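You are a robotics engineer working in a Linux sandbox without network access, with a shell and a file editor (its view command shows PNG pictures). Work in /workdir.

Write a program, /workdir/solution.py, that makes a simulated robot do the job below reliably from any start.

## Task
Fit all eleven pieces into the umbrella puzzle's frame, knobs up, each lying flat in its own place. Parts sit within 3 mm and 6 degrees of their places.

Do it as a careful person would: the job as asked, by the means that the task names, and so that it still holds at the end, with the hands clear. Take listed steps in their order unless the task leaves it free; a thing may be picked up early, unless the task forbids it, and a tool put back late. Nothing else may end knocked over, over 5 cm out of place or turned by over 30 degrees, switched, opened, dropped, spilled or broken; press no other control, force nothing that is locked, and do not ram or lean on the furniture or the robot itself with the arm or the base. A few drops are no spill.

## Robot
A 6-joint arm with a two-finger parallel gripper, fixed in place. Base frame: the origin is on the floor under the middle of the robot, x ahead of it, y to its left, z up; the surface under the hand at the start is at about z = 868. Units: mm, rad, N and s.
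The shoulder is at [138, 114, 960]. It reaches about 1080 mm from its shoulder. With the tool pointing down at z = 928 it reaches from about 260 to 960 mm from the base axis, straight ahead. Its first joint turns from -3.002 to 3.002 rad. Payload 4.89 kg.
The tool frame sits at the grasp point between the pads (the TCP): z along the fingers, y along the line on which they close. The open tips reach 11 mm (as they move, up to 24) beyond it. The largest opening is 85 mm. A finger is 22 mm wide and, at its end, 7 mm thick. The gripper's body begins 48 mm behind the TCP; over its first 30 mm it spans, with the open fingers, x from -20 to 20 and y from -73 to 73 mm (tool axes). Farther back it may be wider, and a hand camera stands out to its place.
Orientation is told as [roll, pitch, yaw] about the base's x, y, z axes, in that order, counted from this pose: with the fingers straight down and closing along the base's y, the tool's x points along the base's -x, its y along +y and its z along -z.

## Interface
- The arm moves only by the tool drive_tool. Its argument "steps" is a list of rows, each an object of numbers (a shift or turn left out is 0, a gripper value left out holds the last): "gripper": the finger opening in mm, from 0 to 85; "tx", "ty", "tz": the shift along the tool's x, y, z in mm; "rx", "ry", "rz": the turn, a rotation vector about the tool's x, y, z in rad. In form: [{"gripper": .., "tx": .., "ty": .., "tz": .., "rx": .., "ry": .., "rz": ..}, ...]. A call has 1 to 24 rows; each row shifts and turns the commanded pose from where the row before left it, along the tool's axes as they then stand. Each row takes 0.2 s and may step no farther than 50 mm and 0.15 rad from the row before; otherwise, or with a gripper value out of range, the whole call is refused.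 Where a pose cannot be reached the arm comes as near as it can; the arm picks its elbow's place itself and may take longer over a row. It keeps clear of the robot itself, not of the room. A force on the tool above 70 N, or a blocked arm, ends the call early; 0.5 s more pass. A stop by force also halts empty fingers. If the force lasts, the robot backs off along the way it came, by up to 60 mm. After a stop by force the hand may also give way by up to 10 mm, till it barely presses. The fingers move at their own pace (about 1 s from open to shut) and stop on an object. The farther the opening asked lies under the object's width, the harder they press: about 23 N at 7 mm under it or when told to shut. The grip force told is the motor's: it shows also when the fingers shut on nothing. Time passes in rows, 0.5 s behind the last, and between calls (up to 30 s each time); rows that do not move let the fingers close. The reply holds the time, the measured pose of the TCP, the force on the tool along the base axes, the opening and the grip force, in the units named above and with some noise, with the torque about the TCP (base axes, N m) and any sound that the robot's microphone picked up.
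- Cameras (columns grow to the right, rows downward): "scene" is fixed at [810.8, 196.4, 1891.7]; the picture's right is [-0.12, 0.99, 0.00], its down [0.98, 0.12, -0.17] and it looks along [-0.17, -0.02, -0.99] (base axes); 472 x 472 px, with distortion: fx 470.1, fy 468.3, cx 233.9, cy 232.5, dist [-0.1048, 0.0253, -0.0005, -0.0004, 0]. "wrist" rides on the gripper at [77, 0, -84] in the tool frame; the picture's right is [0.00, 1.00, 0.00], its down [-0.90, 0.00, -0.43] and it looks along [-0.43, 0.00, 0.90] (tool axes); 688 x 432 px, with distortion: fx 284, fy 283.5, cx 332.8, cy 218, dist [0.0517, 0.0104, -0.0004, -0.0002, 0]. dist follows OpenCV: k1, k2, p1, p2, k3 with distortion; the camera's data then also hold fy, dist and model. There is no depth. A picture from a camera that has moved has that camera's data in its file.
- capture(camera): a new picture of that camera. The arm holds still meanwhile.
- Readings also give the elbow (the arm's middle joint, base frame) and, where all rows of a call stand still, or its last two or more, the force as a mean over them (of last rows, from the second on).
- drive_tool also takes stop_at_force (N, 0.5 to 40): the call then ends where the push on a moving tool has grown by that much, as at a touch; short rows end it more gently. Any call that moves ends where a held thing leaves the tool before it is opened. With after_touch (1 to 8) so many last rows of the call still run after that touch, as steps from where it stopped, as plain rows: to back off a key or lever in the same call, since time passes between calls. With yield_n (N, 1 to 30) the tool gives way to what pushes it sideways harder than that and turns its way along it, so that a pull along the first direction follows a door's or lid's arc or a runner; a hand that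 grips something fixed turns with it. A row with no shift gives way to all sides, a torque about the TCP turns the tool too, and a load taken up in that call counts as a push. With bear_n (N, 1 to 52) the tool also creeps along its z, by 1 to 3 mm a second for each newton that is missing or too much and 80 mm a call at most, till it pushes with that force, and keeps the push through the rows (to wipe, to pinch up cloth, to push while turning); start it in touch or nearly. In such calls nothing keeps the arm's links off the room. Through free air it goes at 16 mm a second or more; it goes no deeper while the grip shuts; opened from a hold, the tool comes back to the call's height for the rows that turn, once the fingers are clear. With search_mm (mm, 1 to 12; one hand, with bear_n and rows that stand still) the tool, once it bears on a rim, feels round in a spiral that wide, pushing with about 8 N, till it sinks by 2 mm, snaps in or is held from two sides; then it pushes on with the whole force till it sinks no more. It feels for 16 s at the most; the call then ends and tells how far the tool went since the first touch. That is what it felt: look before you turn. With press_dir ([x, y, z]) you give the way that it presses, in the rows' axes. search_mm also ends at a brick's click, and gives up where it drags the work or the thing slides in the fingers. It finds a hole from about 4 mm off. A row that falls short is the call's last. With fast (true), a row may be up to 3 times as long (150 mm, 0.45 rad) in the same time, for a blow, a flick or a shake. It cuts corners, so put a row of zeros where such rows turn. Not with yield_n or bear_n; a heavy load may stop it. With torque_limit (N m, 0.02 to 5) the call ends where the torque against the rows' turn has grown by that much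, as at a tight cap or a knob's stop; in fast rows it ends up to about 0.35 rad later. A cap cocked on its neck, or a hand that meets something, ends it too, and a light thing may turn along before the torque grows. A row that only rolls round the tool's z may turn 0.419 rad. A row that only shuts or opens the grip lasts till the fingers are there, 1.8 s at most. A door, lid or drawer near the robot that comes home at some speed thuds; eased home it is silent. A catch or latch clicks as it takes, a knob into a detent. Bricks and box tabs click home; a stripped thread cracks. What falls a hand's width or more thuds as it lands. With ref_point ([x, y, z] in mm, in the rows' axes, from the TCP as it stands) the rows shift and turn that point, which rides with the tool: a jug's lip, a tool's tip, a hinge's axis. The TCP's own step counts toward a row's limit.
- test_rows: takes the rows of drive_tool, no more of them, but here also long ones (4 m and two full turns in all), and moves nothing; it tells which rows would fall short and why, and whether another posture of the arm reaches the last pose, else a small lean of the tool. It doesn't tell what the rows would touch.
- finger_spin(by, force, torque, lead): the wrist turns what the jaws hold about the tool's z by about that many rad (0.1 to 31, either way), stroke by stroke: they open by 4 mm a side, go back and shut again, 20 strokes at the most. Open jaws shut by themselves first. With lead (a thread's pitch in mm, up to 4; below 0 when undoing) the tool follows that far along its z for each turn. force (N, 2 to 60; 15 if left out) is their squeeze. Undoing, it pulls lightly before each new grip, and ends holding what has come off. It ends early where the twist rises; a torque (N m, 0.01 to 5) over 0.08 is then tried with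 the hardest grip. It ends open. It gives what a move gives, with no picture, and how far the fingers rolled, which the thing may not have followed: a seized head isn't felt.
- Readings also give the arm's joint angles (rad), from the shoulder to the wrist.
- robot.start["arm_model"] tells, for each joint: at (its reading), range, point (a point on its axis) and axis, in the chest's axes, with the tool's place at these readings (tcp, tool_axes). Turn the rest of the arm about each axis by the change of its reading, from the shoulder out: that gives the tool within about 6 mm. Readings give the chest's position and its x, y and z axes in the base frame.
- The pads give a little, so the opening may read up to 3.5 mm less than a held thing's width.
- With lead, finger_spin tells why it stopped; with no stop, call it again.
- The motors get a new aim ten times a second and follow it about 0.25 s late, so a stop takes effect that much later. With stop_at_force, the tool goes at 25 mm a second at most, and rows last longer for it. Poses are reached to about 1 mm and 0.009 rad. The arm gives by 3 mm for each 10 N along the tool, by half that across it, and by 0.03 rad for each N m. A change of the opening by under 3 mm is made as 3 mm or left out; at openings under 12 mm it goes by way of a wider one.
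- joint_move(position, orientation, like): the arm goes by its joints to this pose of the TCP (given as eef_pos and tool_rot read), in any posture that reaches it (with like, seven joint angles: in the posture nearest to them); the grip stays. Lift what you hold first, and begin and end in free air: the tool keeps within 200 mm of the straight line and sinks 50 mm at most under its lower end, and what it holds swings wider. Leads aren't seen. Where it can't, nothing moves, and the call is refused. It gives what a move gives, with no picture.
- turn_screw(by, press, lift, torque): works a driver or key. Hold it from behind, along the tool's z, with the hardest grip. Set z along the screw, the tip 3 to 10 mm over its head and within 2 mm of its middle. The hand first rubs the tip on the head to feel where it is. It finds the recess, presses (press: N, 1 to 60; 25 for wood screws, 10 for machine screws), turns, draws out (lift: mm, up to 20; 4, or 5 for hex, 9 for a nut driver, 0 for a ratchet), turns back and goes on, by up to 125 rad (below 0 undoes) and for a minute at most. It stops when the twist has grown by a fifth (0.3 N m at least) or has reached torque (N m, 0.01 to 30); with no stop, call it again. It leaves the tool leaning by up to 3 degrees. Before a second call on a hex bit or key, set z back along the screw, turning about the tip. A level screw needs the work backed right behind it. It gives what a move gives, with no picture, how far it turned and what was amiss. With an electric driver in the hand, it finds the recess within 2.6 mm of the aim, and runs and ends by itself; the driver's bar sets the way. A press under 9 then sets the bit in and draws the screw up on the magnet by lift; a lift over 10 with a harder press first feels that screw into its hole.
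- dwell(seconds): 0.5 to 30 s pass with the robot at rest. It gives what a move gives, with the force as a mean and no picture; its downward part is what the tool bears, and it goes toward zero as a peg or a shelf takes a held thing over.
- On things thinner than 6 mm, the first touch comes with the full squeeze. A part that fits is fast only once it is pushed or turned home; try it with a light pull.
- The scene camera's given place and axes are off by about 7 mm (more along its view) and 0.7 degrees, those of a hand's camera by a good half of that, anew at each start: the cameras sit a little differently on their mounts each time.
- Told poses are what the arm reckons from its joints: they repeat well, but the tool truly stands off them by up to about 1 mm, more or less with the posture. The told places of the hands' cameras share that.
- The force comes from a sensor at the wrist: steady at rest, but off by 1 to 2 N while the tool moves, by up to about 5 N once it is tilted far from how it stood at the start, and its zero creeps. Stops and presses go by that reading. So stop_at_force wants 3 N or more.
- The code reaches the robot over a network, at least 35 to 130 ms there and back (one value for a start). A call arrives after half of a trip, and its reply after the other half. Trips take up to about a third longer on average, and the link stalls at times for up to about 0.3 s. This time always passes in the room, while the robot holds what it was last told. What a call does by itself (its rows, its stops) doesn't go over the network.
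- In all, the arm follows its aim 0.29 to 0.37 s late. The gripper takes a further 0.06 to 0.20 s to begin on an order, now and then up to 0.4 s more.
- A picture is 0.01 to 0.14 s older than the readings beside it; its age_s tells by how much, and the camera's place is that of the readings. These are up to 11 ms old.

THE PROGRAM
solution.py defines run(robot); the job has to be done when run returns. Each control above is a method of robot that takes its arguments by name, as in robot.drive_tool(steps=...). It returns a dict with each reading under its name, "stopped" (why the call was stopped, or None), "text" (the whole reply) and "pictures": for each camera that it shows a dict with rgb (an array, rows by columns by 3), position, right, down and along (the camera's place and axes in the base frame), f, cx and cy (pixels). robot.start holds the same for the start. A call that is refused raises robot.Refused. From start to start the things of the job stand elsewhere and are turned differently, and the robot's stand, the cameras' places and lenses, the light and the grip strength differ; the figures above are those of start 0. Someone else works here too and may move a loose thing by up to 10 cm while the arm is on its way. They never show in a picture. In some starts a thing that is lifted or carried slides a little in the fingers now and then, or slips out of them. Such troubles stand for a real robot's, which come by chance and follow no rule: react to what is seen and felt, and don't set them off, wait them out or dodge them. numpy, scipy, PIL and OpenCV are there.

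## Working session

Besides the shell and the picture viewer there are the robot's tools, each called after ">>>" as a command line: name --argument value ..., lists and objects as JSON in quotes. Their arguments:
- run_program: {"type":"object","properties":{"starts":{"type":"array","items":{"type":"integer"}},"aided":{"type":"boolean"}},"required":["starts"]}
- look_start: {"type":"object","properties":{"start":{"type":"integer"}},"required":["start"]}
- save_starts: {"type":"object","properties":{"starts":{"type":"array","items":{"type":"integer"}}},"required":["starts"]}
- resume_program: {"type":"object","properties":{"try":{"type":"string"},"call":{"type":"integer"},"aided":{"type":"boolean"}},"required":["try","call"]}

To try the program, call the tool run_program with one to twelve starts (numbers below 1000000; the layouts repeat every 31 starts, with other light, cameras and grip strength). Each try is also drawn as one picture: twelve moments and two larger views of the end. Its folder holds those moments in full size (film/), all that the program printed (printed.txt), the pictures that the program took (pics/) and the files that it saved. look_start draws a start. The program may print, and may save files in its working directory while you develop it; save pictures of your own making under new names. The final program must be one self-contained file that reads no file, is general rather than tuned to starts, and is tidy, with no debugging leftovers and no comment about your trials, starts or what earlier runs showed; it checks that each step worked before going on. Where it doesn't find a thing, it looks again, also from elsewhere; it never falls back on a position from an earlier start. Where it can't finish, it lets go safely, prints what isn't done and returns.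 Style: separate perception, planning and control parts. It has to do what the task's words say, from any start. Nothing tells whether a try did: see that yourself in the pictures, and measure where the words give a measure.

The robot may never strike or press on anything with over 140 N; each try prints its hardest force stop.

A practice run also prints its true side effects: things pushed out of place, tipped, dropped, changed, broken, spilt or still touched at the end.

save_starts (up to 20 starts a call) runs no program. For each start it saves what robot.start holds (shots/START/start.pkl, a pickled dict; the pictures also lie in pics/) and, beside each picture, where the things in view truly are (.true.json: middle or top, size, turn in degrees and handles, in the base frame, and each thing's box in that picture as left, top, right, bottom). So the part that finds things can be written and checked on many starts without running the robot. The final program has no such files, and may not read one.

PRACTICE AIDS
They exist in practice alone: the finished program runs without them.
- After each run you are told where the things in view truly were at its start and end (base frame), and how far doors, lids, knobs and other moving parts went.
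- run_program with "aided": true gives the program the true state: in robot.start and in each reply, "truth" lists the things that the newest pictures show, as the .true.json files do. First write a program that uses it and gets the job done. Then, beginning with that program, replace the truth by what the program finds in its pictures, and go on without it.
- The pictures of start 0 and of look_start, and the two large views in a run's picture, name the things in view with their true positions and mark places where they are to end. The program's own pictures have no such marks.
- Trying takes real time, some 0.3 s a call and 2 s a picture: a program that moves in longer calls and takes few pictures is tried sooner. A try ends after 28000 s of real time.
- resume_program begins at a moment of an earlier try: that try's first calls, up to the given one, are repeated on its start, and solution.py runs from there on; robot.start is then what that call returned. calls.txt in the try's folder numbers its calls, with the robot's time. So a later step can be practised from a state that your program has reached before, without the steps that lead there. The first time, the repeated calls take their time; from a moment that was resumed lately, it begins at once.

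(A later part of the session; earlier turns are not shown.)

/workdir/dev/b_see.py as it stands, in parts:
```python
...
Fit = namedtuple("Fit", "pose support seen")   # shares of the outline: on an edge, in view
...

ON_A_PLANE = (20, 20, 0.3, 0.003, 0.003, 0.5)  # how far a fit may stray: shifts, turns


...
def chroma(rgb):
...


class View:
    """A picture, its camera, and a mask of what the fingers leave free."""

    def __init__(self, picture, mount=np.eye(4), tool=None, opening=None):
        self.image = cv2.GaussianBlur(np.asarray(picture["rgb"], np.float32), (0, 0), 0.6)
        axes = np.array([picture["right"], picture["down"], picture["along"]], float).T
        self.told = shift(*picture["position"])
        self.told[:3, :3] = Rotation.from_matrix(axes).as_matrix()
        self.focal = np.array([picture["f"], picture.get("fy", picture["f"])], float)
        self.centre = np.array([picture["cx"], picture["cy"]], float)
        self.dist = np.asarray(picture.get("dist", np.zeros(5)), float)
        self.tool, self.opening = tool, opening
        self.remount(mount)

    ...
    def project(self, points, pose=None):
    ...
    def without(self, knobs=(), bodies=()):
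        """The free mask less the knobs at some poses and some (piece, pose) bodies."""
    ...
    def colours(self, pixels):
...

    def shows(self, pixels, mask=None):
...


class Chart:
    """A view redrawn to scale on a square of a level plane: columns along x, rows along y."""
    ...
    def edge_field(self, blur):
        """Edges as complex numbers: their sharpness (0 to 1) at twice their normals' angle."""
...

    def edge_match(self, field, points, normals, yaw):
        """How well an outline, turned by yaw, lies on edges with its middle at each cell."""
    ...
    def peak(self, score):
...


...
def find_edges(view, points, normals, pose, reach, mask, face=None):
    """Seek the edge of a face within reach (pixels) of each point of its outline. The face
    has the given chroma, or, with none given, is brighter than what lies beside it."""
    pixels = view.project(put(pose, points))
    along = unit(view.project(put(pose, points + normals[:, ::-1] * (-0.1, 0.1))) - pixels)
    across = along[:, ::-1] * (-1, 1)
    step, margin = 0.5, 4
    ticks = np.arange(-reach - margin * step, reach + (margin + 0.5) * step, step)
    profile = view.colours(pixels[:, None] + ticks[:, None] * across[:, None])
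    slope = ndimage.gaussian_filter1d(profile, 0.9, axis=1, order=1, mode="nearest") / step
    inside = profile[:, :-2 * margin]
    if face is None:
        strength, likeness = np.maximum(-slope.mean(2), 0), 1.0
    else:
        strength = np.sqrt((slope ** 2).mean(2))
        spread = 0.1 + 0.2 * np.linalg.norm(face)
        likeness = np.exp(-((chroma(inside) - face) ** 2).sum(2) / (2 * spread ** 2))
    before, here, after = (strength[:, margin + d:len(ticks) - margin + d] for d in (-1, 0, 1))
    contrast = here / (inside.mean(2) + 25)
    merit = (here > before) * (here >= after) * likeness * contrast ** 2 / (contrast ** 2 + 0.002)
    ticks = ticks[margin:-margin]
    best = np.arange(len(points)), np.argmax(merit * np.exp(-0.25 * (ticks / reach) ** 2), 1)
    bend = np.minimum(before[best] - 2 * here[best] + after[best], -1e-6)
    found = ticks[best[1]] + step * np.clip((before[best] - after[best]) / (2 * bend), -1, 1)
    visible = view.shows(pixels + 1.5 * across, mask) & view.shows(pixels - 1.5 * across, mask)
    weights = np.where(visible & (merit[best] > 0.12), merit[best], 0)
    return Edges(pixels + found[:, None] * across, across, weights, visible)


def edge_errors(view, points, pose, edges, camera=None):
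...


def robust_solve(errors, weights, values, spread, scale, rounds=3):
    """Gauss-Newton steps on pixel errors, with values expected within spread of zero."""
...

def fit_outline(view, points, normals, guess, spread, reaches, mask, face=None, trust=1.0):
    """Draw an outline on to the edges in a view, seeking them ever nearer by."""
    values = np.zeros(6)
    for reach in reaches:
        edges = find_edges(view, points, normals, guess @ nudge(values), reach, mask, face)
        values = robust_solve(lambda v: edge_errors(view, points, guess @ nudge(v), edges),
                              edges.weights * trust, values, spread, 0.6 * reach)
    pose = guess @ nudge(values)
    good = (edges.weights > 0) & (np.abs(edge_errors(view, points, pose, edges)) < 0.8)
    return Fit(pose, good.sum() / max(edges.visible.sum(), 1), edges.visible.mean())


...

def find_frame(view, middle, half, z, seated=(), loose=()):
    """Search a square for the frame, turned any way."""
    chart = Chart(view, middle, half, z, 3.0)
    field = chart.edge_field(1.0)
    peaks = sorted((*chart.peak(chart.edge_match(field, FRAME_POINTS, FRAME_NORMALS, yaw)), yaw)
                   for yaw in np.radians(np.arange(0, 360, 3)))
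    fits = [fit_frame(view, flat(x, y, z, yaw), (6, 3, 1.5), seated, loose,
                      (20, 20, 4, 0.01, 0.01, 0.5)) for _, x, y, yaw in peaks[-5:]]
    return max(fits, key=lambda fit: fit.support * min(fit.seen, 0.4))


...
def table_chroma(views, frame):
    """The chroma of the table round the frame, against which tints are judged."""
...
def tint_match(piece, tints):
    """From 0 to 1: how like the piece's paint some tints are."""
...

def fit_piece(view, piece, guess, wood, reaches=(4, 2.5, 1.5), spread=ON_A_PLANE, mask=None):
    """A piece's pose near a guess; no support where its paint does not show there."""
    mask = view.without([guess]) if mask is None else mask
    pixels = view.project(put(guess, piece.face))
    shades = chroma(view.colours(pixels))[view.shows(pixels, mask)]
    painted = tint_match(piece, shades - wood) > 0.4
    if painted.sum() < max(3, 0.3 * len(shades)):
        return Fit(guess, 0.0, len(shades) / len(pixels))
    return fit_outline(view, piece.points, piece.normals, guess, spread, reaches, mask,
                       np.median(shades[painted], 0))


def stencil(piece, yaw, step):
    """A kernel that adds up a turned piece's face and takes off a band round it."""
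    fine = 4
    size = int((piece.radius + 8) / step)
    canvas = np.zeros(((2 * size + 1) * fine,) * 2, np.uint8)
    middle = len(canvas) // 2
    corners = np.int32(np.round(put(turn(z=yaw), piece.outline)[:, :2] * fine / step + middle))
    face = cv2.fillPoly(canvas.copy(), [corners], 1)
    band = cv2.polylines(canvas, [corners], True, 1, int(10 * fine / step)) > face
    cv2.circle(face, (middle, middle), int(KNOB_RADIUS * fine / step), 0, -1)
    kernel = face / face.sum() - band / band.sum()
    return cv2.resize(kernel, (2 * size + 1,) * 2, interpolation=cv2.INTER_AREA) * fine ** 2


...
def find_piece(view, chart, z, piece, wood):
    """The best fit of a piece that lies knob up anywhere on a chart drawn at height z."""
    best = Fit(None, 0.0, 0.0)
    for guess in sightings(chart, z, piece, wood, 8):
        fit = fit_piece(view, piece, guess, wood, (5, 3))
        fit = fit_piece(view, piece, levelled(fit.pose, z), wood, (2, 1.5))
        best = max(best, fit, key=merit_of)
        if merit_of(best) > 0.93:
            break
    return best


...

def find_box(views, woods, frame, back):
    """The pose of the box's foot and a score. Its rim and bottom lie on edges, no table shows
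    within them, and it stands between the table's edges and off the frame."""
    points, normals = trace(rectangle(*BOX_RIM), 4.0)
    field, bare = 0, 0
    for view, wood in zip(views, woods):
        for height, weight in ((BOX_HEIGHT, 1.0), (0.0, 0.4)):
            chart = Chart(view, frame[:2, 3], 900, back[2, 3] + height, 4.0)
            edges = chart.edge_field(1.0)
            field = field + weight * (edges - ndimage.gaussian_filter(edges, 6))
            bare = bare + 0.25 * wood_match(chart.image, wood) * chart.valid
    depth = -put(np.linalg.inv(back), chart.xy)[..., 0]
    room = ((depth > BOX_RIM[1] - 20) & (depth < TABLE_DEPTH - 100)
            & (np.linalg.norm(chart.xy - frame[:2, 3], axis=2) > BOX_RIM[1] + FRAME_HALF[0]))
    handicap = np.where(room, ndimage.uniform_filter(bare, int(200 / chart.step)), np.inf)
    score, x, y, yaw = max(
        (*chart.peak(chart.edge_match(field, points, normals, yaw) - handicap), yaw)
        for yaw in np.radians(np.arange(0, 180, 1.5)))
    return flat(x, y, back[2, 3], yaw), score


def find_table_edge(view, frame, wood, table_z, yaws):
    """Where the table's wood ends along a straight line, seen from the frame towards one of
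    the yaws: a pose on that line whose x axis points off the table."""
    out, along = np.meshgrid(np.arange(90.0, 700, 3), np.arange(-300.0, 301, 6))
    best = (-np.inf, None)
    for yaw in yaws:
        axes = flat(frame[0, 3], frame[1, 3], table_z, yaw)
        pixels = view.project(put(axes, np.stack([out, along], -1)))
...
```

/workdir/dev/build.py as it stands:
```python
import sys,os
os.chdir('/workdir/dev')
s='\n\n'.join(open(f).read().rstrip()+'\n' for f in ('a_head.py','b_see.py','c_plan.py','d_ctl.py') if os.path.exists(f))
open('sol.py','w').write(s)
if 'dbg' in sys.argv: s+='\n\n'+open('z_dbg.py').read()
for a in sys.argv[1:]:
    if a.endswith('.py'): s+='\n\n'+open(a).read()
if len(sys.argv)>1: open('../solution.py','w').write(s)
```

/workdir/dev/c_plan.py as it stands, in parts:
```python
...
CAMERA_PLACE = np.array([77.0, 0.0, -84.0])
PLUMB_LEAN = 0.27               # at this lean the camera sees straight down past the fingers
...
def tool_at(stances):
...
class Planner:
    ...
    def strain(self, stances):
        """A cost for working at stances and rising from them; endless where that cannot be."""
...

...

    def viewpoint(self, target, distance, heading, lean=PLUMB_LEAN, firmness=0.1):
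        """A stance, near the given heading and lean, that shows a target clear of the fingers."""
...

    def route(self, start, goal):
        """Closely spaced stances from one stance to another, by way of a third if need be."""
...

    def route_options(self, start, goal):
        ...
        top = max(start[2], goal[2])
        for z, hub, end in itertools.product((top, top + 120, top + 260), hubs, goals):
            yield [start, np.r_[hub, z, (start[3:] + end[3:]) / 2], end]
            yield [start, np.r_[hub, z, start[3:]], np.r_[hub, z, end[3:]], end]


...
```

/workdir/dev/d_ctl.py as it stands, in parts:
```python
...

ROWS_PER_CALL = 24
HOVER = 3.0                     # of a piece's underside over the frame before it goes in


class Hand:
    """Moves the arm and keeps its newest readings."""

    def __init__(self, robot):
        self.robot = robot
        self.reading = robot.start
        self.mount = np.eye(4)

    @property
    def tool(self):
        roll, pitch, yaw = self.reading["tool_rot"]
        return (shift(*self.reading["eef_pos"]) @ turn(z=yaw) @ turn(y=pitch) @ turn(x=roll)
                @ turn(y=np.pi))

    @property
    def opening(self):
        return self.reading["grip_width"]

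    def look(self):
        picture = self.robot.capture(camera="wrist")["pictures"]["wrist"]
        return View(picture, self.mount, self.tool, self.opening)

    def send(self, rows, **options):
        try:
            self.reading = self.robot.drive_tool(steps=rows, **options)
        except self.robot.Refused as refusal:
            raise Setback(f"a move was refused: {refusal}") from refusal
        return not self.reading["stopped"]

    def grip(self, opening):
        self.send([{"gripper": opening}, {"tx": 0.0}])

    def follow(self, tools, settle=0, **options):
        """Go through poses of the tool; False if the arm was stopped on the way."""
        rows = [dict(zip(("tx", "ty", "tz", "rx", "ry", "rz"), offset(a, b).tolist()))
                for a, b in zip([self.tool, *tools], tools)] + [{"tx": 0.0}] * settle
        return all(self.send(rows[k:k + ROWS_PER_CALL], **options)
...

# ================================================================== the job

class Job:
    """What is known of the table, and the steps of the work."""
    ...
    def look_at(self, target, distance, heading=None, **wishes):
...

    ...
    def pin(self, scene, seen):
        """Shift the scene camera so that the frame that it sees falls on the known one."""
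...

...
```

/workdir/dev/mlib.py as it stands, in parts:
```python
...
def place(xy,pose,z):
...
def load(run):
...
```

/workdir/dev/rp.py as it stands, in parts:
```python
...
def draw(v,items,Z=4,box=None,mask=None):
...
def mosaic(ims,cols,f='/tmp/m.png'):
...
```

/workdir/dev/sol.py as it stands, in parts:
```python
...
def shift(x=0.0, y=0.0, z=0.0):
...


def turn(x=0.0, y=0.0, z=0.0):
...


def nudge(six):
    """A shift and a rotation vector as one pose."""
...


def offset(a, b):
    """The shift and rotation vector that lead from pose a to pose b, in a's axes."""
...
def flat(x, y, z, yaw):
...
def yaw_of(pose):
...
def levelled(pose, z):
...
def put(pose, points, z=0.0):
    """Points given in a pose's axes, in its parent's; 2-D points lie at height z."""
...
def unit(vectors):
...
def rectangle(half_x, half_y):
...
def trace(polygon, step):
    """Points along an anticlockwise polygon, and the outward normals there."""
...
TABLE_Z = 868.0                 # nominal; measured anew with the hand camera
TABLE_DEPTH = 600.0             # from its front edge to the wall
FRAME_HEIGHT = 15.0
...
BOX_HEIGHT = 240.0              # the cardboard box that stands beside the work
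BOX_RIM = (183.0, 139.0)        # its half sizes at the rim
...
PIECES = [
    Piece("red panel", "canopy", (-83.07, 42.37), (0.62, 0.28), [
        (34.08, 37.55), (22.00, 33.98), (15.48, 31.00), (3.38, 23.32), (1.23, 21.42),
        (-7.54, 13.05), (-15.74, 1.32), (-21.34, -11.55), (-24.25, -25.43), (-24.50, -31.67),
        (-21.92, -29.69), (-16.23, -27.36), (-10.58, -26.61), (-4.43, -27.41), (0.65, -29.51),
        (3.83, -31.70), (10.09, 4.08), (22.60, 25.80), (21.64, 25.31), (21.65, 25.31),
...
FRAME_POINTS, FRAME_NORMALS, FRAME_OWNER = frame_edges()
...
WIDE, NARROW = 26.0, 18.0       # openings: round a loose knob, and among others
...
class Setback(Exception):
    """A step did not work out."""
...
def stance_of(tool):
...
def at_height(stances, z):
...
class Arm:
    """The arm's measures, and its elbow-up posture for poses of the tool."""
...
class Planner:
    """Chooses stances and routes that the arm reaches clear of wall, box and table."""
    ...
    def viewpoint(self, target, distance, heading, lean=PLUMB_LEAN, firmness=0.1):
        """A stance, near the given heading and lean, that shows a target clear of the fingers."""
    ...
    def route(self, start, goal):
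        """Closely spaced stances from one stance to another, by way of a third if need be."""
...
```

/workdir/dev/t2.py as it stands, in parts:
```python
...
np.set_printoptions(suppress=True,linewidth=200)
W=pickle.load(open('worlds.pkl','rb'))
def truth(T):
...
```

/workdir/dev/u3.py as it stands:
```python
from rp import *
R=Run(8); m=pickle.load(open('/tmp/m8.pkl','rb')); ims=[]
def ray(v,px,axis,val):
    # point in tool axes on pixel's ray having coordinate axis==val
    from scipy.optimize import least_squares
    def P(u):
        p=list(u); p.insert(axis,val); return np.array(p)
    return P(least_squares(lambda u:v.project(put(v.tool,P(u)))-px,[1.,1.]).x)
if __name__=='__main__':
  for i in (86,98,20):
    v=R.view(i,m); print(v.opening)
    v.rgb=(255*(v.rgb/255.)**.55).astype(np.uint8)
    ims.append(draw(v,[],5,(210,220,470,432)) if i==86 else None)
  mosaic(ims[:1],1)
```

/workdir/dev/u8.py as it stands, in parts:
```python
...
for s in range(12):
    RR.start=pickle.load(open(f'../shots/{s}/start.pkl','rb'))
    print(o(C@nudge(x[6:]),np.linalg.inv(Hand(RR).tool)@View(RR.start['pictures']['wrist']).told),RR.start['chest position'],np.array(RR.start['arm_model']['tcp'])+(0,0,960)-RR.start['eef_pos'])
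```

```bash
cd /workdir/dev && python3 - <<'EOF'
s=open('b_see.py').read()
# camera pose helper
s=s.replace('''class View:
    """A picture''','''def camera_pose(picture):
    pose = shift(*picture["position"])
    axes = np.array([picture["right"], picture["down"], picture["along"]], float).T
    pose[:3, :3] = Rotation.from_matrix(axes).as_matrix()
    return pose


class View:
    """A picture''')
s=s.replace('''        axes = np.array([picture["right"], picture["down"], picture["along"]], float).T
        self.told = shift(*picture["position"])
        self.told[:3, :3] = Rotation.from_matrix(axes).as_matrix()
''','''        self.told = camera_pose(picture)
''')
s=s.replace('''    profile = view.colours(pixels[:, None] + ticks[:, None] * across[:, None])
    slope = ndimage.gaussian_filter1d(profile, 0.9, axis=1, order=1, mode="nearest") / step
''','''    profile = np.maximum(view.colours(pixels[:, None] + ticks[:, None] * across[:, None]), 0)
    level = profile.mean((1, 2), keepdims=True) + 1
    light = level * (profile / level) ** GAMMA / GAMMA
    slope = ndimage.gaussian_filter1d(light, 0.9, axis=1, order=1, mode="nearest") / step
''')
s=s.replace('''ON_A_PLANE = (20, 20, 0.3, 0.003, 0.003, 0.5)  # how far a fit may stray: shifts, turns
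''','''GAMMA = 2.2
ON_A_PLANE = (20, 20, 0.3, 0.003, 0.003, 0.5)  # how far a fit may stray: shifts, turns
ANY_WAY = (20, 20, 10, 0.15, 0.15, 0.5)
''')
a=s.index('def fit_outline'); b=s.index('def find_frame')
s=s[:a]+'''def fit_outline(sights, points, normals, guess, spread, reaches, trust=1.0):
    """Draw an outline on to the edges in some (view, mask, face chroma) sights, seeking them
    ever nearer by."""
    def errors(v):
        return np.concatenate([edge_errors(view, points, guess @ nudge(v), found)
                               for (view, _, _), found in zip(sights, edges)])

    values = np.zeros(6)
    for reach in reaches:
        edges = [find_edges(view, points, normals, guess @ nudge(values), reach, mask, face)
                 for view, mask, face in sights]
        weights = np.concatenate([found.weights * trust for found in edges])
        values = robust_solve(errors, weights, values, spread, 0.6 * reach)
    good = (weights > 0) & (np.abs(errors(values)) < 0.9)
    visible = np.concatenate([found.visible for found in edges])
    return Fit(guess @ nudge(values), good.sum() / max(visible.sum(), 1), visible.mean())


def fit_frame(view, guess, reaches=(5, 3, 1.5), seated=(), loose=(), spread=ON_A_PLANE):
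    """The frame's pose, with some pieces in it and some (piece, pose) pairs above it."""
    knobs = [guess @ piece.seat for piece in seated] + [pose for _, pose in loose]
    trust = np.where(np.isin(FRAME_OWNER, [PIECES.index(p) for p in seated]), 0.1, 1.0)
    return fit_outline([(view, view.without(knobs, loose), None)], FRAME_POINTS, FRAME_NORMALS,
                       guess, spread, reaches, trust)


'''+s[b:]
a=s.index('def fit_piece'); b=s.index('def stencil')
s=s[:a]+'''def fit_piece(views, piece, guess, wood, reaches=(4, 2.5, 1.5), spread=ON_A_PLANE, knobs=()):
    """A piece's pose near a guess, with other knobs in the way; no support where its paint
    does not show there."""
    sights = []
    for view in views:
        mask = view.without([guess, *knobs])
        pixels = view.project(put(guess, piece.face))
        shades = chroma(view.colours(pixels))[view.shows(pixels, mask)]
        painted = tint_match(piece, shades - wood) > 0.4
        if painted.sum() < max(3, 0.3 * len(shades)):
            return Fit(guess, 0.0, 0.0)
        sights.append((view, mask, np.median(shades[painted], 0)))
    return fit_outline(sights, piece.points, piece.normals, guess, spread, reaches)


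'''+s[b:]
s=s.replace("fit_piece(view, piece, guess, wood, (5, 3))","fit_piece([view], piece, guess, wood, (5, 3))").replace("fit_piece(view, piece, levelled(fit.pose, z)","fit_piece([view], piece, levelled(fit.pose, z)")
a=s.index('def find_box'); b=s.index('def find_table_edge')
s=s[:a]+'''def find_box(views, middle, table_z):
    """The fit of the box's rim, sought round a place."""
    points, normals = trace(rectangle(*BOX_RIM), 4.0)
    top = table_z + BOX_HEIGHT
    charts = [Chart(view, middle, 520, top, 4.0) for view in views]
    field = sum(chart.edge_field(1.0) for chart in charts)
    field = field - ndimage.gaussian_filter(field, 6)
    peaks = sorted((*charts[0].peak(charts[0].edge_match(field, points, normals, yaw)), yaw)
                   for yaw in np.radians(np.arange(0, 180, 1.5)))
    sights = [(view, view.free, None) for view in views]
    return max((fit_outline(sights, points, -normals, flat(x, y, top, yaw),
                            (20, 20, 5, 0.01, 0.01, 0.1), (5, 3, 2))
                for _, x, y, yaw in peaks[-5:]), key=merit_of)


'''+s[b:]
open('b_see.py','w').write(s)

s=open('d_ctl.py').read()
a=s.index('ROWS_PER_CALL'); b=s.index('# ================================================================== the job')
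s=s[:a]+'''ROWS_PER_CALL = 24
ROW_KEYS = ("tx", "ty", "tz", "rx", "ry", "rz")
LEAST_TURN = np.radians(0.5)    # the arm moves by whole millimetres and by this angle


class Hand:
    """Moves the arm and keeps its newest readings."""

    def __init__(self, robot):
        self.robot = robot
        self.reading = robot.start
        self.mount = np.eye(4)      # of the camera, from its told place
        self.bias = np.zeros(3)     # of the readings, against the camera's told places
        self.pairs = []             # poses of tool and camera, as told together

    @property
    def tool(self):
        roll, pitch, yaw = self.reading["tool_rot"]
        return (shift(*self.bias + self.reading["eef_pos"]) @ turn(z=yaw) @ turn(y=pitch)
                @ turn(x=roll) @ turn(y=np.pi))

    @property
    def stance(self):
        return stance_of(self.tool)

    @property
    def opening(self):
        return self.reading["grip_width"]

    def look(self):
        picture = self.robot.capture(camera="wrist")["pictures"]["wrist"]
        told = camera_pose(picture)
        self.pairs.append((shift(*-self.bias) @ self.tool, told))
        self.bias, camera = reconcile(self.pairs)
        return View(picture, self.mount, told @ np.linalg.inv(camera), self.opening)

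    def send(self, rows, **options):
        try:
            self.reading = self.robot.drive_tool(steps=rows, **options)
        except self.robot.Refused as refusal:
            raise Setback(f"a move was refused: {refusal}") from refusal
        return not self.reading["stopped"]

    def grip(self, opening):
        self.send([{"gripper": opening}, {"tx": 0.0}])

    def follow(self, tools, settle=0, **options):
        """Go through poses of the tool; False if the arm was stopped on the way."""
        rows, reached = [], self.tool
        for tool in tools:
            step = offset(reached, tool)
            step[:3] = step[:3].round(1)
            reached = reached @ nudge(step)
            rows.append(dict(zip(ROW_KEYS, step.tolist())))
        rows += [{"tx": 0.0}] * settle
        return all(self.send(rows[k:k + ROWS_PER_CALL], **options)
                   for k in range(0, len(rows), ROWS_PER_CALL))

    def slide(self, goal, step=25.0, settle=0, **options):
        """Go straight to a pose of the tool; False if the arm was stopped on the way."""
        start = self.tool
        way = offset(start, goal)
        count = 1 + int(max(np.linalg.norm(way[:3]) / step, np.linalg.norm(way[3:]) / 0.1))
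        return self.follow([start @ nudge(way * (k + 1) / count) for k in range(count)],
                           settle, **options)

    def lower(self, goal):
        """Go to a pose of the tool near other things, ready to stop at a touch."""
        if not self.slide(goal, 3.5, 1, stop_at_force=5.0):
            raise Setback("the hand met something on its way down")

    def feel_down(self, distance):
        """Sink slowly; True if something was touched."""
        return not self.slide(shift(z=-distance) @ self.tool, 0.6, stop_at_force=3.0)

    def rise(self, z):
        short = z - self.stance[2]
        if short > 2:
            heights = [h for h in (3, 8, *range(20, int(short), 25)) if h < short] + [short]
            if not self.follow([shift(z=h) @ self.tool for h in heights], 1):
                raise Setback("the hand could not rise")

    def trim(self, pose, goal, radius):
        """Take the small step that best brings a held thing from a pose to a level goal; False
        if none is worth while. Slight tilts make up the fractions of a millimetre."""
        axes = flat(*self.tool[:3, 3], self.stance[3])
        pose, goal = np.linalg.inv(axes) @ pose, np.linalg.inv(axes) @ goal
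        needed = Rotation.from_matrix(goal[:3, :3] @ pose[:3, :3].T).as_rotvec()

        def misfit(step):
            error = offset(goal, step @ pose)
            return np.linalg.norm(error * (1, 1, 0.1, 10, 10, 0.7 * radius))

        steps = []
        for more in itertools.product((-1, 0, 1), repeat=3):
            turned = turn(*LEAST_TURN * (np.round(needed / LEAST_TURN) + more))
            steps.append(shift(*np.round((goal - turned @ pose)[:3, 3])) @ turned)
        step = min(steps, key=misfit)
        if misfit(step) > misfit(np.eye(4)) - 0.08:
            return False
        if not self.slide(axes @ step @ np.linalg.inv(axes) @ self.tool, settle=1):
            raise Setback("the hand was stopped while lining up")
        return True


def reconcile(pairs):
    """From (tool, camera) poses: the level shift that makes the tool's agree with the camera's,
    and the camera's pose on the tool."""
    tools, cameras = np.array(pairs).swapaxes(0, 1)
    slopes = np.concatenate([tools[:, :3, :3], np.tile(np.eye(3), (len(tools), 1, 1))], 2)
    slopes = np.vstack([*slopes, np.diag([0, 0, 0, 0.2, 0.2, 20])])
    gaps = np.r_[(cameras - tools)[:, :3, 3].ravel(), np.zeros(6)]
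    found = np.linalg.lstsq(slopes, gaps, rcond=None)[0]
    turned = Rotation.from_matrix((np.linalg.inv(tools) @ cameras)[:, :3, :3]).mean()
    return found[3:], nudge(np.r_[found[:3], turned.as_rotvec()])


'''+s[b:]
open('d_ctl.py','w').write(s)
EOF
cat > x2.py <<'EOF'
def _run(robot):
    self=Job(robot)
    self.hand.rise(TABLE_Z + BOX_HEIGHT + 70)
    self.hand.grip(WIDE)
    scene = View(self.robot.start["pictures"]["scene"])
    top = TABLE_Z + FRAME_HEIGHT
    middle = scene.pose[:2, 3] + scene.pose[:2, 2] * (top - scene.pose[2, 3]) / scene.pose[2, 2]
    fit = find_frame(scene, middle, 700, top)
    self.frame = levelled(fit.pose, top)
    self.pin(scene, fit.pose)
    wood = table_chroma([scene], self.frame)
    bearing = np.arctan2(self.frame[1, 3], self.frame[0, 3])
    yaws = bearing + np.radians(np.arange(-70, 71))
    back, _ = find_table_edge(scene, self.frame, wood, TABLE_Z, yaws)
    self.planner = Planner(Arm(self.robot.start), back)
    for along in (-400,-620,400,620):
        try: self.look_at(put(back, (-TABLE_DEPTH / 2 + 50, along, BOX_HEIGHT)), 450, yaw_of(back), firmness=0.3)
        except Setback as e: print(along,e)
EOF
sed -i "s/_wrap(_G,'find_box'.*/_wrap(_G,'find_box',lambda r,*a:_say('BOX',_p(r[0]),'%.2f %.2f'%r[1:3]))/" z_dbg.py
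python3 build.py dbg x2.py; cat > u12.py <<'EOF'
from rp import *
W=pickle.load(open('worlds.pkl','rb'))
for s in range(31):
    d=pickle.load(open(f'../shots/{s}/start.pkl','rb'))
    class RR: start=d
    back=W[s][2]; pl=Planner(Arm(d),back); st=at_height(Hand(RR).stance,max(Hand(RR).stance[2],1178)); out=[]
    for along in (-400,-620,400,620):
        try:
            g=pl.viewpoint(put(back,(-250,along,240)),450,yaw_of(back),firmness=.3); n=len(pl.route(st,g)); st=g; out.append('%d %d %d %.1f %.2f (%d)'%(*g,n))
        except Setback as e: out.append(str(e))
    print(s,' | '.join(out))
EOF
python3 u12.py
```

```text
0 665 -187 1392 0.0 -0.43 (8) | 649 -373 1379 -0.2 -0.50 (6) | 742 441 1378 -2.1 0.76 (28) | 715 616 1331 -2.1 0.97 (6)
1 738 -239 1379 -0.0 -0.50 (13) | 827 -273 1364 2.1 0.83 (35) | no clear route | no clear route
2 690 -322 1379 -0.0 -0.50 (12) | 779 -356 1364 2.1 0.83 (35) | no clear route | no clear route
3 667 -268 1392 -0.2 -0.43 (16) | 671 -421 1379 -0.5 -0.50 (5) | 672 401 1379 0.5 -0.50 (26) | 735 532 1364 -2.1 0.83 (24)
4 68 -518 1423 -1.6 -0.22 (20) | -150 -493 1414 -1.6 -0.29 (7) | 664 -566 1364 -3.5 0.83 (28) | 839 -552 1313 -3.5 1.04 (6)
5 568 -370 1392 0.0 -0.43 (10) | 575 -492 1379 -0.5 -0.50 (5) | 566 398 1392 0.2 -0.43 (28) | 652 494 1391 -2.1 0.69 (20)
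6 617 -321 1392 0.0 -0.43 (15) | 624 -442 1379 -0.5 -0.50 (5) | 597 444 1379 0.2 -0.50 (28) | 716 495 1364 -1.9 0.83 (38)
7 748 -225 1379 0.0 -0.50 (15) | 837 -257 1364 2.1 0.83 (35) | no clear route | no clear route
8 663 -275 1392 0.0 -0.43 (13) | 670 -396 1379 -0.5 -0.50 (5) | 669 426 1379 0.5 -0.50 (26) | 723 542 1348 -2.1 0.90 (25)
9 613 -313 1392 0.0 -0.43 (16) | 607 -465 1379 -0.3 -0.50 (5) | 590 452 1379 0.2 -0.50 (29) | 710 504 1364 -1.9 0.83 (35)
10 646 -372 1379 0.0 -0.50 (22) | 770 -388 1364 1.9 0.83 (32) | 649 393 1379 0.2 -0.50 (28) | 735 460 1364 -2.1 0.83 (22)
11 758 -238 1379 -0.3 -0.50 (9) | 827 -323 1348 2.1 0.90 (23) | no clear route | no clear route
12 647 -355 1379 -0.2 -0.50 (15) | 767 -406 1364 1.9 0.83 (34) | 650 376 1379 0.2 -0.50 (28) | 736 442 1364 -2.1 0.83 (22)
13 660 -284 1392 -0.0 -0.43 (19) | 665 -406 1379 -0.5 -0.50 (5) | 674 416 1379 0.5 -0.50 (26) | 729 531 1348 -2.1 0.90 (24)
14 692 -320 1379 -0.2 -0.50 (24) | 806 -355 1348 1.9 0.90 (39) | 703 377 1379 0.3 -0.50 (28) | 772 461 1348 -2.1 0.90 (43)
15 647 -307 1379 0.0 -0.50 (11) | 673 -429 1379 -0.5 -0.50 (5) | 656 424 1379 0.4 -0.50 (27) | 733 525 1364 -2.1 0.83 (42)
16 838 -75 1378 2.4 0.76 (20) | 946 -182 1313 2.4 1.04 (6) | 361 299 1436 0.8 -0.08 (27) | 189 437 1430 0.8 -0.15 (7)
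17 613 -344 1392 -0.0 -0.43 (14) | 619 -466 1379 -0.5 -0.50 (5) | 604 421 1379 0.2 -0.50 (28) | 700 503 1378 -2.1 0.76 (34)
18 606 -93 1414 -0.0 -0.29 (16) | 584 -313 1404 -0.0 -0.36 (7) | 676 520 1378 -1.9 0.76 (46) | 659 691 1331 -1.9 0.97 (6)
19 629 -251 1404 -0.0 -0.36 (9) | 591 -436 1379 -0.2 -0.50 (6) | 621 450 1379 0.5 -0.50 (28) | 685 580 1364 -2.1 0.83 (43)
20 655 -345 1379 -0.2 -0.50 (10) | 776 -394 1364 1.9 0.83 (34) | 648 386 1379 0.2 -0.50 (28) | 733 453 1364 -2.1 0.83 (22)
21 632 -336 1379 -0.0 -0.50 (15) | 652 -459 1379 -0.6 -0.50 (5) | 679 394 1379 0.3 -0.50 (27) | 761 490 1364 -2.1 0.83 (43)
22 743 -240 1379 -0.2 -0.50 (10) | 821 -292 1348 2.1 0.90 (41) | no clear route | no clear route
23 661 -289 1392 -0.0 -0.43 (19) | 667 -410 1379 -0.5 -0.50 (5) | 674 411 1379 0.5 -0.50 (26) | 729 527 1348 -2.1 0.90 (24)
24 611 -334 1392 -0.0 -0.43 (9) | 616 -455 1379 -0.5 -0.50 (5) | 606 431 1379 0.2 -0.50 (28) | 702 512 1378 -2.1 0.76 (35)
25 639 -325 1379 -0.0 -0.50 (25) | 762 -343 1364 1.9 0.83 (30) | 659 406 1379 0.3 -0.50 (27) | 737 505 1364 -2.1 0.83 (42)
26 642 -374 1379 -0.0 -0.50 (9) | 765 -391 1364 1.9 0.83 (32) | 647 391 1379 0.2 -0.50 (28) | 734 457 1364 -2.1 0.83 (22)
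27 624 -212 1404 -0.0 -0.36 (8) | 580 -432 1379 -0.0 -0.50 (8) | 642 460 1379 0.7 -0.50 (28) | 716 585 1348 -1.9 0.90 (45)
28 695 -304 1379 -0.0 -0.50 (24) | 784 -337 1364 2.1 0.83 (35) | no clear route | no clear route
29 615 -344 1392 -0.2 -0.43 (10) | 722 -408 1378 1.9 0.76 (20) | 594 425 1379 -0.0 -0.50 (29) | 692 473 1378 -2.1 0.76 (31)
30 693 -208 1379 -0.0 -0.50 (8) | 703 -361 1379 -0.4 -0.50 (5) | 787 402 1364 -2.1 0.83 (28) | 772 593 1331 -2.1 0.97 (7)
```

```bash
cd /workdir/dev && python3 - <<'EOF'
s=open('u12.py').read()
s=s.replace("for along in (-400,-620,400,620):","for side,sw in ((-1,1.6),(-1,2.3),(1,1.6),(1,2.3)):").replace("put(back,(-250,along,240)),450,yaw_of(back),firmness=.3","put(back,(-300,side*480,220)),480,yaw_of(back)-side*sw,1.05,.5")
open('u12.py','w').write(s)
s=open('x2.py').read()
s=s.replace("for along in (-400,-620,400,620):","for side,sw in ((-1,1.6),(-1,2.3),(1,1.6),(1,2.3)):").replace("put(back, (-TABLE_DEPTH / 2 + 50, along, BOX_HEIGHT)), 450, yaw_of(back), firmness=0.3","put(back,(-300,side*480,220)),480,yaw_of(back)-side*sw,lean=1.05,firmness=.5").replace("print(along,e)","print(side,sw,e)")
open('x2.py','w').write(s)
EOF
python3 build.py dbg x2.py; python3 u12.py
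```

```text
0 602 -53 1315 2.3 1.04 (20) | 602 -54 1315 2.3 1.04 (1) | no clear route | no clear route
1 696 -105 1315 2.3 1.04 (20) | 696 -105 1315 2.3 1.04 (1) | no clear route | no clear route
2 690 -159 1315 2.1 1.04 (19) | 689 -159 1315 2.1 1.04 (1) | no clear route | no clear route
3 642 -136 1315 2.1 1.04 (19) | 642 -136 1315 2.1 1.04 (1) | no clear route | no clear route
4 196 -541 1385 0.2 0.76 (17) | 148 -442 1385 0.7 0.76 (5) | no clear route | 816 -340 1315 -4.2 1.04 (22)
5 595 -200 1334 2.0 0.97 (17) | 544 -207 1315 2.1 1.04 (2) | no clear route | no clear route
6 593 -158 1315 2.1 1.04 (19) | 593 -158 1315 2.1 1.04 (1) | no clear route | no clear route
7 704 -91 1315 2.3 1.04 (20) | 704 -92 1315 2.3 1.04 (1) | no clear route | no clear route
8 641 -111 1315 2.1 1.04 (19) | 600 -141 1315 2.3 1.04 (2) | no clear route | no clear route
9 589 -150 1315 2.1 1.04 (19) | 589 -150 1315 2.1 1.04 (1) | no clear route | no clear route
10 643 -208 1315 2.1 1.04 (19) | 643 -208 1315 2.1 1.04 (1) | no clear route | no clear route
11 743 -142 1315 2.1 1.04 (19) | 703 -173 1315 2.3 1.04 (2) | no clear route | no clear route
12 641 -225 1315 2.1 1.04 (19) | 641 -226 1315 2.1 1.04 (1) | no clear route | no clear route
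13 639 -121 1315 2.1 1.04 (19) | 598 -150 1315 2.3 1.04 (2) | no clear route | no clear route
14 686 -191 1315 2.1 1.04 (20) | 686 -192 1315 2.1 1.04 (1) | no clear route | no clear route
15 643 -144 1315 2.1 1.04 (19) | 643 -144 1315 2.1 1.04 (1) | no clear route | no clear route
16 791 -110 1315 2.4 1.04 (21) | no clear route | no clear route | 336 83 1315 -1.5 1.04 (32)
17 592 -180 1315 2.1 1.04 (19) | 592 -181 1315 2.1 1.04 (1) | no clear route | no clear route
18 650 34 1385 1.8 0.76 (15) | 525 14 1352 2.3 0.90 (5) | no clear route | no clear route
19 596 -101 1334 2.1 0.97 (18) | 547 -117 1315 2.3 1.04 (2) | no clear route | no clear route
20 648 -216 1315 2.1 1.04 (19) | 647 -216 1315 2.1 1.04 (1) | no clear route | no clear route
21 637 -173 1315 2.1 1.04 (18) | 636 -173 1315 2.1 1.04 (1) | no clear route | no clear route
22 737 -111 1315 2.1 1.04 (19) | 697 -141 1315 2.3 1.04 (2) | no clear route | no clear route
23 640 -125 1315 2.1 1.04 (19) | 640 -126 1315 2.1 1.04 (1) | no clear route | no clear route
24 591 -170 1315 2.1 1.04 (19) | 590 -171 1315 2.1 1.04 (1) | no clear route | no clear route
25 638 -162 1315 2.1 1.04 (20) | 637 -162 1315 2.1 1.04 (1) | no clear route | no clear route
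26 640 -211 1315 2.1 1.04 (19) | 639 -211 1315 2.1 1.04 (1) | no clear route | no clear route
27 544 -77 1315 2.3 1.04 (20) | 543 -78 1315 2.3 1.04 (1) | no clear route | no clear route
28 693 -140 1315 2.1 1.04 (19) | 692 -141 1315 2.1 1.04 (1) | no clear route | no clear route
29 641 -204 1334 1.9 0.97 (17) | 590 -211 1315 2.1 1.04 (2) | no clear route | no clear route
30 651 -74 1315 2.3 1.04 (20) | 651 -75 1315 2.3 1.04 (1) | no clear route | no clear route
```

```bash
cd /workdir/dev && python3 - <<'EOF'
s=open('c_plan.py').read()
a=s.index('    def viewpoint'); b=s.index('    def route(self')
s=s[:a]+'''    def viewpoint(self, target, distance, heading, lean=PLUMB_LEAN, firmness=0.2, unlike=None):
        """A stance, near the given heading and lean, that shows a target clear of the fingers;
        if so asked, from another direction than the camera pose unlike."""
        swings, leans, asides = np.array(list(itertools.product(
            np.radians(np.arange(-180, 180, 10)), np.arange(-0.5, 1.0, 0.07),
            (0,) if unlike is None else (-0.6, 0, 0.6)))).T
        stances = np.c_[np.zeros((len(leans), 3)), heading + swings, leans]
        tools = tool_at(stances)
        rays = unit(tools[:, :3, :3] @ (-np.sin(PLUMB_LEAN), 0, np.cos(PLUMB_LEAN))
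                    + tools[:, :3, 1] * asides[:, None])
        stances[:, :3] = target - distance * rays - tools[:, :3] @ np.r_[CAMERA_PLACE, 1]
        stances[:, 2] = np.maximum(stances[:, 2], self.carry_z)
        cost = self.strain(stances) + firmness * np.abs(swings) + np.abs(leans - lean)
        if unlike is not None:
            parallax = np.linalg.norm(rays - unit(target - unlike[:3, 3]), axis=1)
            cost += 4 * np.maximum(0.5 - parallax, 0)
        if not np.isfinite(cost.min()):
            raise Setback("no stance shows that place")
        return stances[np.argmin(cost)]

'''+s[b:]
s=s.replace('''            yield [start, np.r_[hub, z, start[3:]], np.r_[hub, z, end[3:]], end]
''','''            leans = (start[4], end[4]) if z == top else (PLUMB_LEAN, PLUMB_LEAN)
            yield [start, np.r_[hub, z, start[3], leans[0]], np.r_[hub, z, end[3], leans[1]], end]
''')
s=s.replace("itertools.product((top, top + 120, top + 260), hubs, goals)","itertools.product((top, self.carry_z + 120, self.carry_z + 260),\n                                             hubs, goals)")
open('c_plan.py','w').write(s)
s=open('u12.py').read()
s=s.replace("((-1,1.6),(-1,2.3),(1,1.6),(1,2.3))","((-1,0),(-1,1),(1,0),(1,1))").replace("side*sw,1.05,.5","side*2.0,.9,.5,tool_at(st)@shift(*CAMERA_PLACE) if sw else None")
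open('u12.py','w').write(s)
s=open('x2.py').read()
s=s.replace("((-1,1.6),(-1,2.3),(1,1.6),(1,2.3))","((-1,0),(-1,1),(1,0),(1,1))").replace("try: self.look_at","try: v=self.look_at").replace("side*sw,lean=1.05,firmness=.5","side*2.0,lean=.9,firmness=.5,unlike=v.pose if sw else None")
open('x2.py','w').write(s)
EOF
python3 build.py dbg x2.py; time python3 u12.py
```

```text
0 649 -60 1352 2.2 0.90 (19) | 875 47 1297 2.2 0.90 (9) | 686 463 1352 -2.0 0.90 (53) | 478 602 1297 -2.0 0.90 (9)
1 744 -112 1352 2.2 0.90 (18) | 573 -228 1297 2.0 0.90 (7) | 788 411 1352 -2.0 0.90 (56) | 581 552 1297 -2.0 0.90 (9)
2 735 -174 1352 2.0 0.90 (17) | 525 -311 1297 2.0 0.90 (9) | 705 349 1352 -2.2 0.90 (58) | 929 239 1297 -2.2 0.90 (9)
3 688 -151 1352 2.0 0.90 (17) | 480 -290 1297 2.0 0.90 (9) | 650 373 1352 -2.2 0.90 (34) | 876 265 1297 -2.2 0.90 (9)
4 182 -495 1385 0.4 0.76 (17) | 275 -686 1324 0.6 0.76 (7) | 705 -527 1352 -3.4 0.90 (50) | 638 -721 1282 -3.6 0.97 (7)
5 590 -222 1352 2.0 0.90 (17) | 831 -154 1297 2.0 0.90 (9) | 549 301 1352 -2.2 0.90 (52) | 835 229 1311 -2.0 0.83 (10)
6 639 -172 1352 2.0 0.90 (17) | 880 -105 1297 2.0 0.90 (9) | 598 351 1352 -2.2 0.90 (55) | 825 245 1297 -2.2 0.90 (9)
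7 752 -98 1352 2.2 0.90 (19) | 582 -216 1297 2.0 0.90 (7) | 788 425 1352 -2.0 0.90 (55) | 580 564 1297 -2.0 0.90 (9)
8 686 -126 1352 2.0 0.90 (17) | 478 -265 1297 2.0 0.90 (9) | 647 397 1352 -2.2 0.90 (34) | 874 290 1297 -2.2 0.90 (9)
9 635 -164 1352 2.0 0.90 (17) | 876 -96 1297 2.0 0.90 (9) | 593 359 1352 -2.2 0.90 (55) | 820 254 1297 -2.2 0.90 (9)
10 689 -223 1352 2.0 0.90 (18) | 478 -530 1297 2.5 0.90 (60) | 651 300 1352 -2.2 0.90 (27) | 470 474 1297 -2.2 0.90 (9)
11 788 -157 1352 2.0 0.90 (17) | 581 -297 1297 2.0 0.90 (9) | 749 366 1352 -2.2 0.90 (58) | 568 539 1297 -2.2 0.90 (9)
12 687 -240 1352 2.0 0.90 (17) | 475 -547 1297 2.5 0.90 (60) | 651 283 1352 -2.2 0.90 (27) | 471 457 1297 -2.2 0.90 (9)
13 684 -136 1352 2.0 0.90 (17) | 475 -273 1297 2.0 0.90 (9) | 652 388 1352 -2.2 0.90 (34) | 877 278 1297 -2.2 0.90 (9)
14 732 -206 1352 2.0 0.90 (22) | 524 -345 1297 2.0 0.90 (9) | 696 317 1352 -2.2 0.90 (57) | 516 491 1297 -2.2 0.90 (9)
15 689 -158 1352 2.0 0.90 (17) | 481 -299 1297 2.0 0.90 (9) | 649 365 1352 -2.2 0.90 (34) | 875 258 1297 -2.2 0.90 (9)
16 749 -305 1352 3.1 0.90 (26) | 941 13 1297 2.6 0.90 (63) | 407 134 1352 -1.2 0.90 (50) | 624 258 1297 -1.2 0.90 (9)
17 638 -196 1352 2.0 0.90 (17) | 879 -132 1297 2.0 0.90 (9) | 604 328 1352 -2.2 0.90 (55) | 829 219 1297 -2.2 0.90 (9)
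18 516 5 1352 2.3 0.90 (20) | 785 127 1311 2.2 0.83 (10) | 589 557 1352 -2.0 0.90 (52) | 831 490 1297 -2.0 0.90 (9)
19 594 -123 1352 2.2 0.90 (19) | 822 -18 1297 2.2 0.90 (9) | 637 399 1352 -2.0 0.90 (51) | 430 541 1297 -2.0 0.90 (9)
20 693 -230 1352 2.0 0.90 (17) | 486 -540 1297 2.5 0.90 (60) | 650 293 1352 -2.2 0.90 (27) | 468 464 1297 -2.2 0.90 (9)
21 682 -190 1352 2.0 0.90 (17) | 467 -319 1297 2.0 0.90 (9) | 669 335 1352 -2.2 0.90 (34) | 890 217 1297 -2.2 0.90 (9)
22 783 -126 1352 2.0 0.90 (17) | 575 -265 1297 2.0 0.90 (9) | 745 397 1352 -2.2 0.90 (58) | 575 515 1297 -2.0 0.90 (7)
23 686 -141 1352 2.0 0.90 (17) | 477 -278 1297 2.0 0.90 (9) | 652 383 1352 -2.2 0.90 (36) | 877 274 1297 -2.2 0.90 (9)
24 636 -186 1352 2.0 0.90 (17) | 878 -123 1297 2.0 0.90 (9) | 606 338 1352 -2.2 0.90 (55) | 830 228 1297 -2.2 0.90 (9)
25 683 -177 1352 2.0 0.90 (21) | 470 -482 1297 2.5 0.90 (60) | 650 347 1352 -2.2 0.90 (27) | 876 237 1297 -2.2 0.90 (9)
26 685 -225 1352 2.0 0.90 (17) | 921 -147 1282 2.0 0.97 (9) | 649 298 1352 -2.2 0.90 (55) | 469 472 1297 -2.2 0.90 (9)
27 591 -85 1352 2.2 0.90 (18) | 819 17 1297 2.2 0.90 (9) | 638 438 1352 -2.0 0.90 (51) | 878 367 1297 -2.0 0.90 (9)
28 738 -155 1352 2.0 0.90 (20) | 530 -293 1297 2.0 0.90 (9) | 703 368 1352 -2.2 0.90 (57) | 534 487 1297 -2.0 0.90 (7)
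29 636 -226 1352 2.0 0.90 (17) | 877 -160 1297 2.0 0.90 (9) | 598 298 1352 -2.2 0.90 (54) | 833 203 1311 -2.2 0.83 (9)
30 698 -81 1352 2.2 0.90 (19) | 527 -198 1297 2.0 0.90 (7) | 741 442 1352 -2.0 0.90 (55) | 535 583 1297 -2.0 0.90 (9)
real	0m6.952s
user	0m6.900s
sys	0m0.244s
```

```bash
cd /workdir/dev && cat > u13.py <<'EOF'
from u3 import *
import sol
ims=[]
for i,mid in ((7,(745,-400)),(4,(745,560))):
  for mm in (np.eye(4),m):
    v=R.view(i,mm); f=find_box([v],mid,868); print(i,f.pose[:3,3],np.degrees(yaw_of(f.pose)),f[1:])
  ims.append(draw(v,[(put(f.pose,trace(rectangle(*BOX_RIM),8)[0]),(0,255,0))],3,(150,0,600,300)))
mosaic(ims[:1],1)
v=R.view(7,m)
for a in range(179,188,2):
    o_=[]
    for b in range(135,144,2):
        sol.BOX_RIM=(a,b); o_.append(find_box([v],(745,-400),868).support)
    print(a,np.array(o_))
EOF
python3 u13.py
```

```text
7 [ 775.06 -476.07 1112.65] 93.14739851880591 (np.float64(0.8423236514522822), np.float64(0.7438271604938271))
7 [ 772.73 -467.92 1108.91] 92.91077903239191 (np.float64(0.871900826446281), np.float64(0.7469135802469136))
4 [ 557.64  601.92 1107.37] 0.08693935813193278 (np.float64(0.4435146443514644), np.float64(0.7376543209876543))
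4 [ 547.86  594.34 1112.1 ] 0.17133328144196558 (np.float64(0.4517543859649123), np.float64(0.7037037037037037))
179 [0.85 0.84 0.83 0.83 0.78]
181 [0.85 0.85 0.84 0.84 0.82]
183 [0.83 0.83 0.87 0.85 0.84]
185 [0.8  0.81 0.84 0.87 0.85]
187 [0.78 0.82 0.84 0.85 0.85]
```

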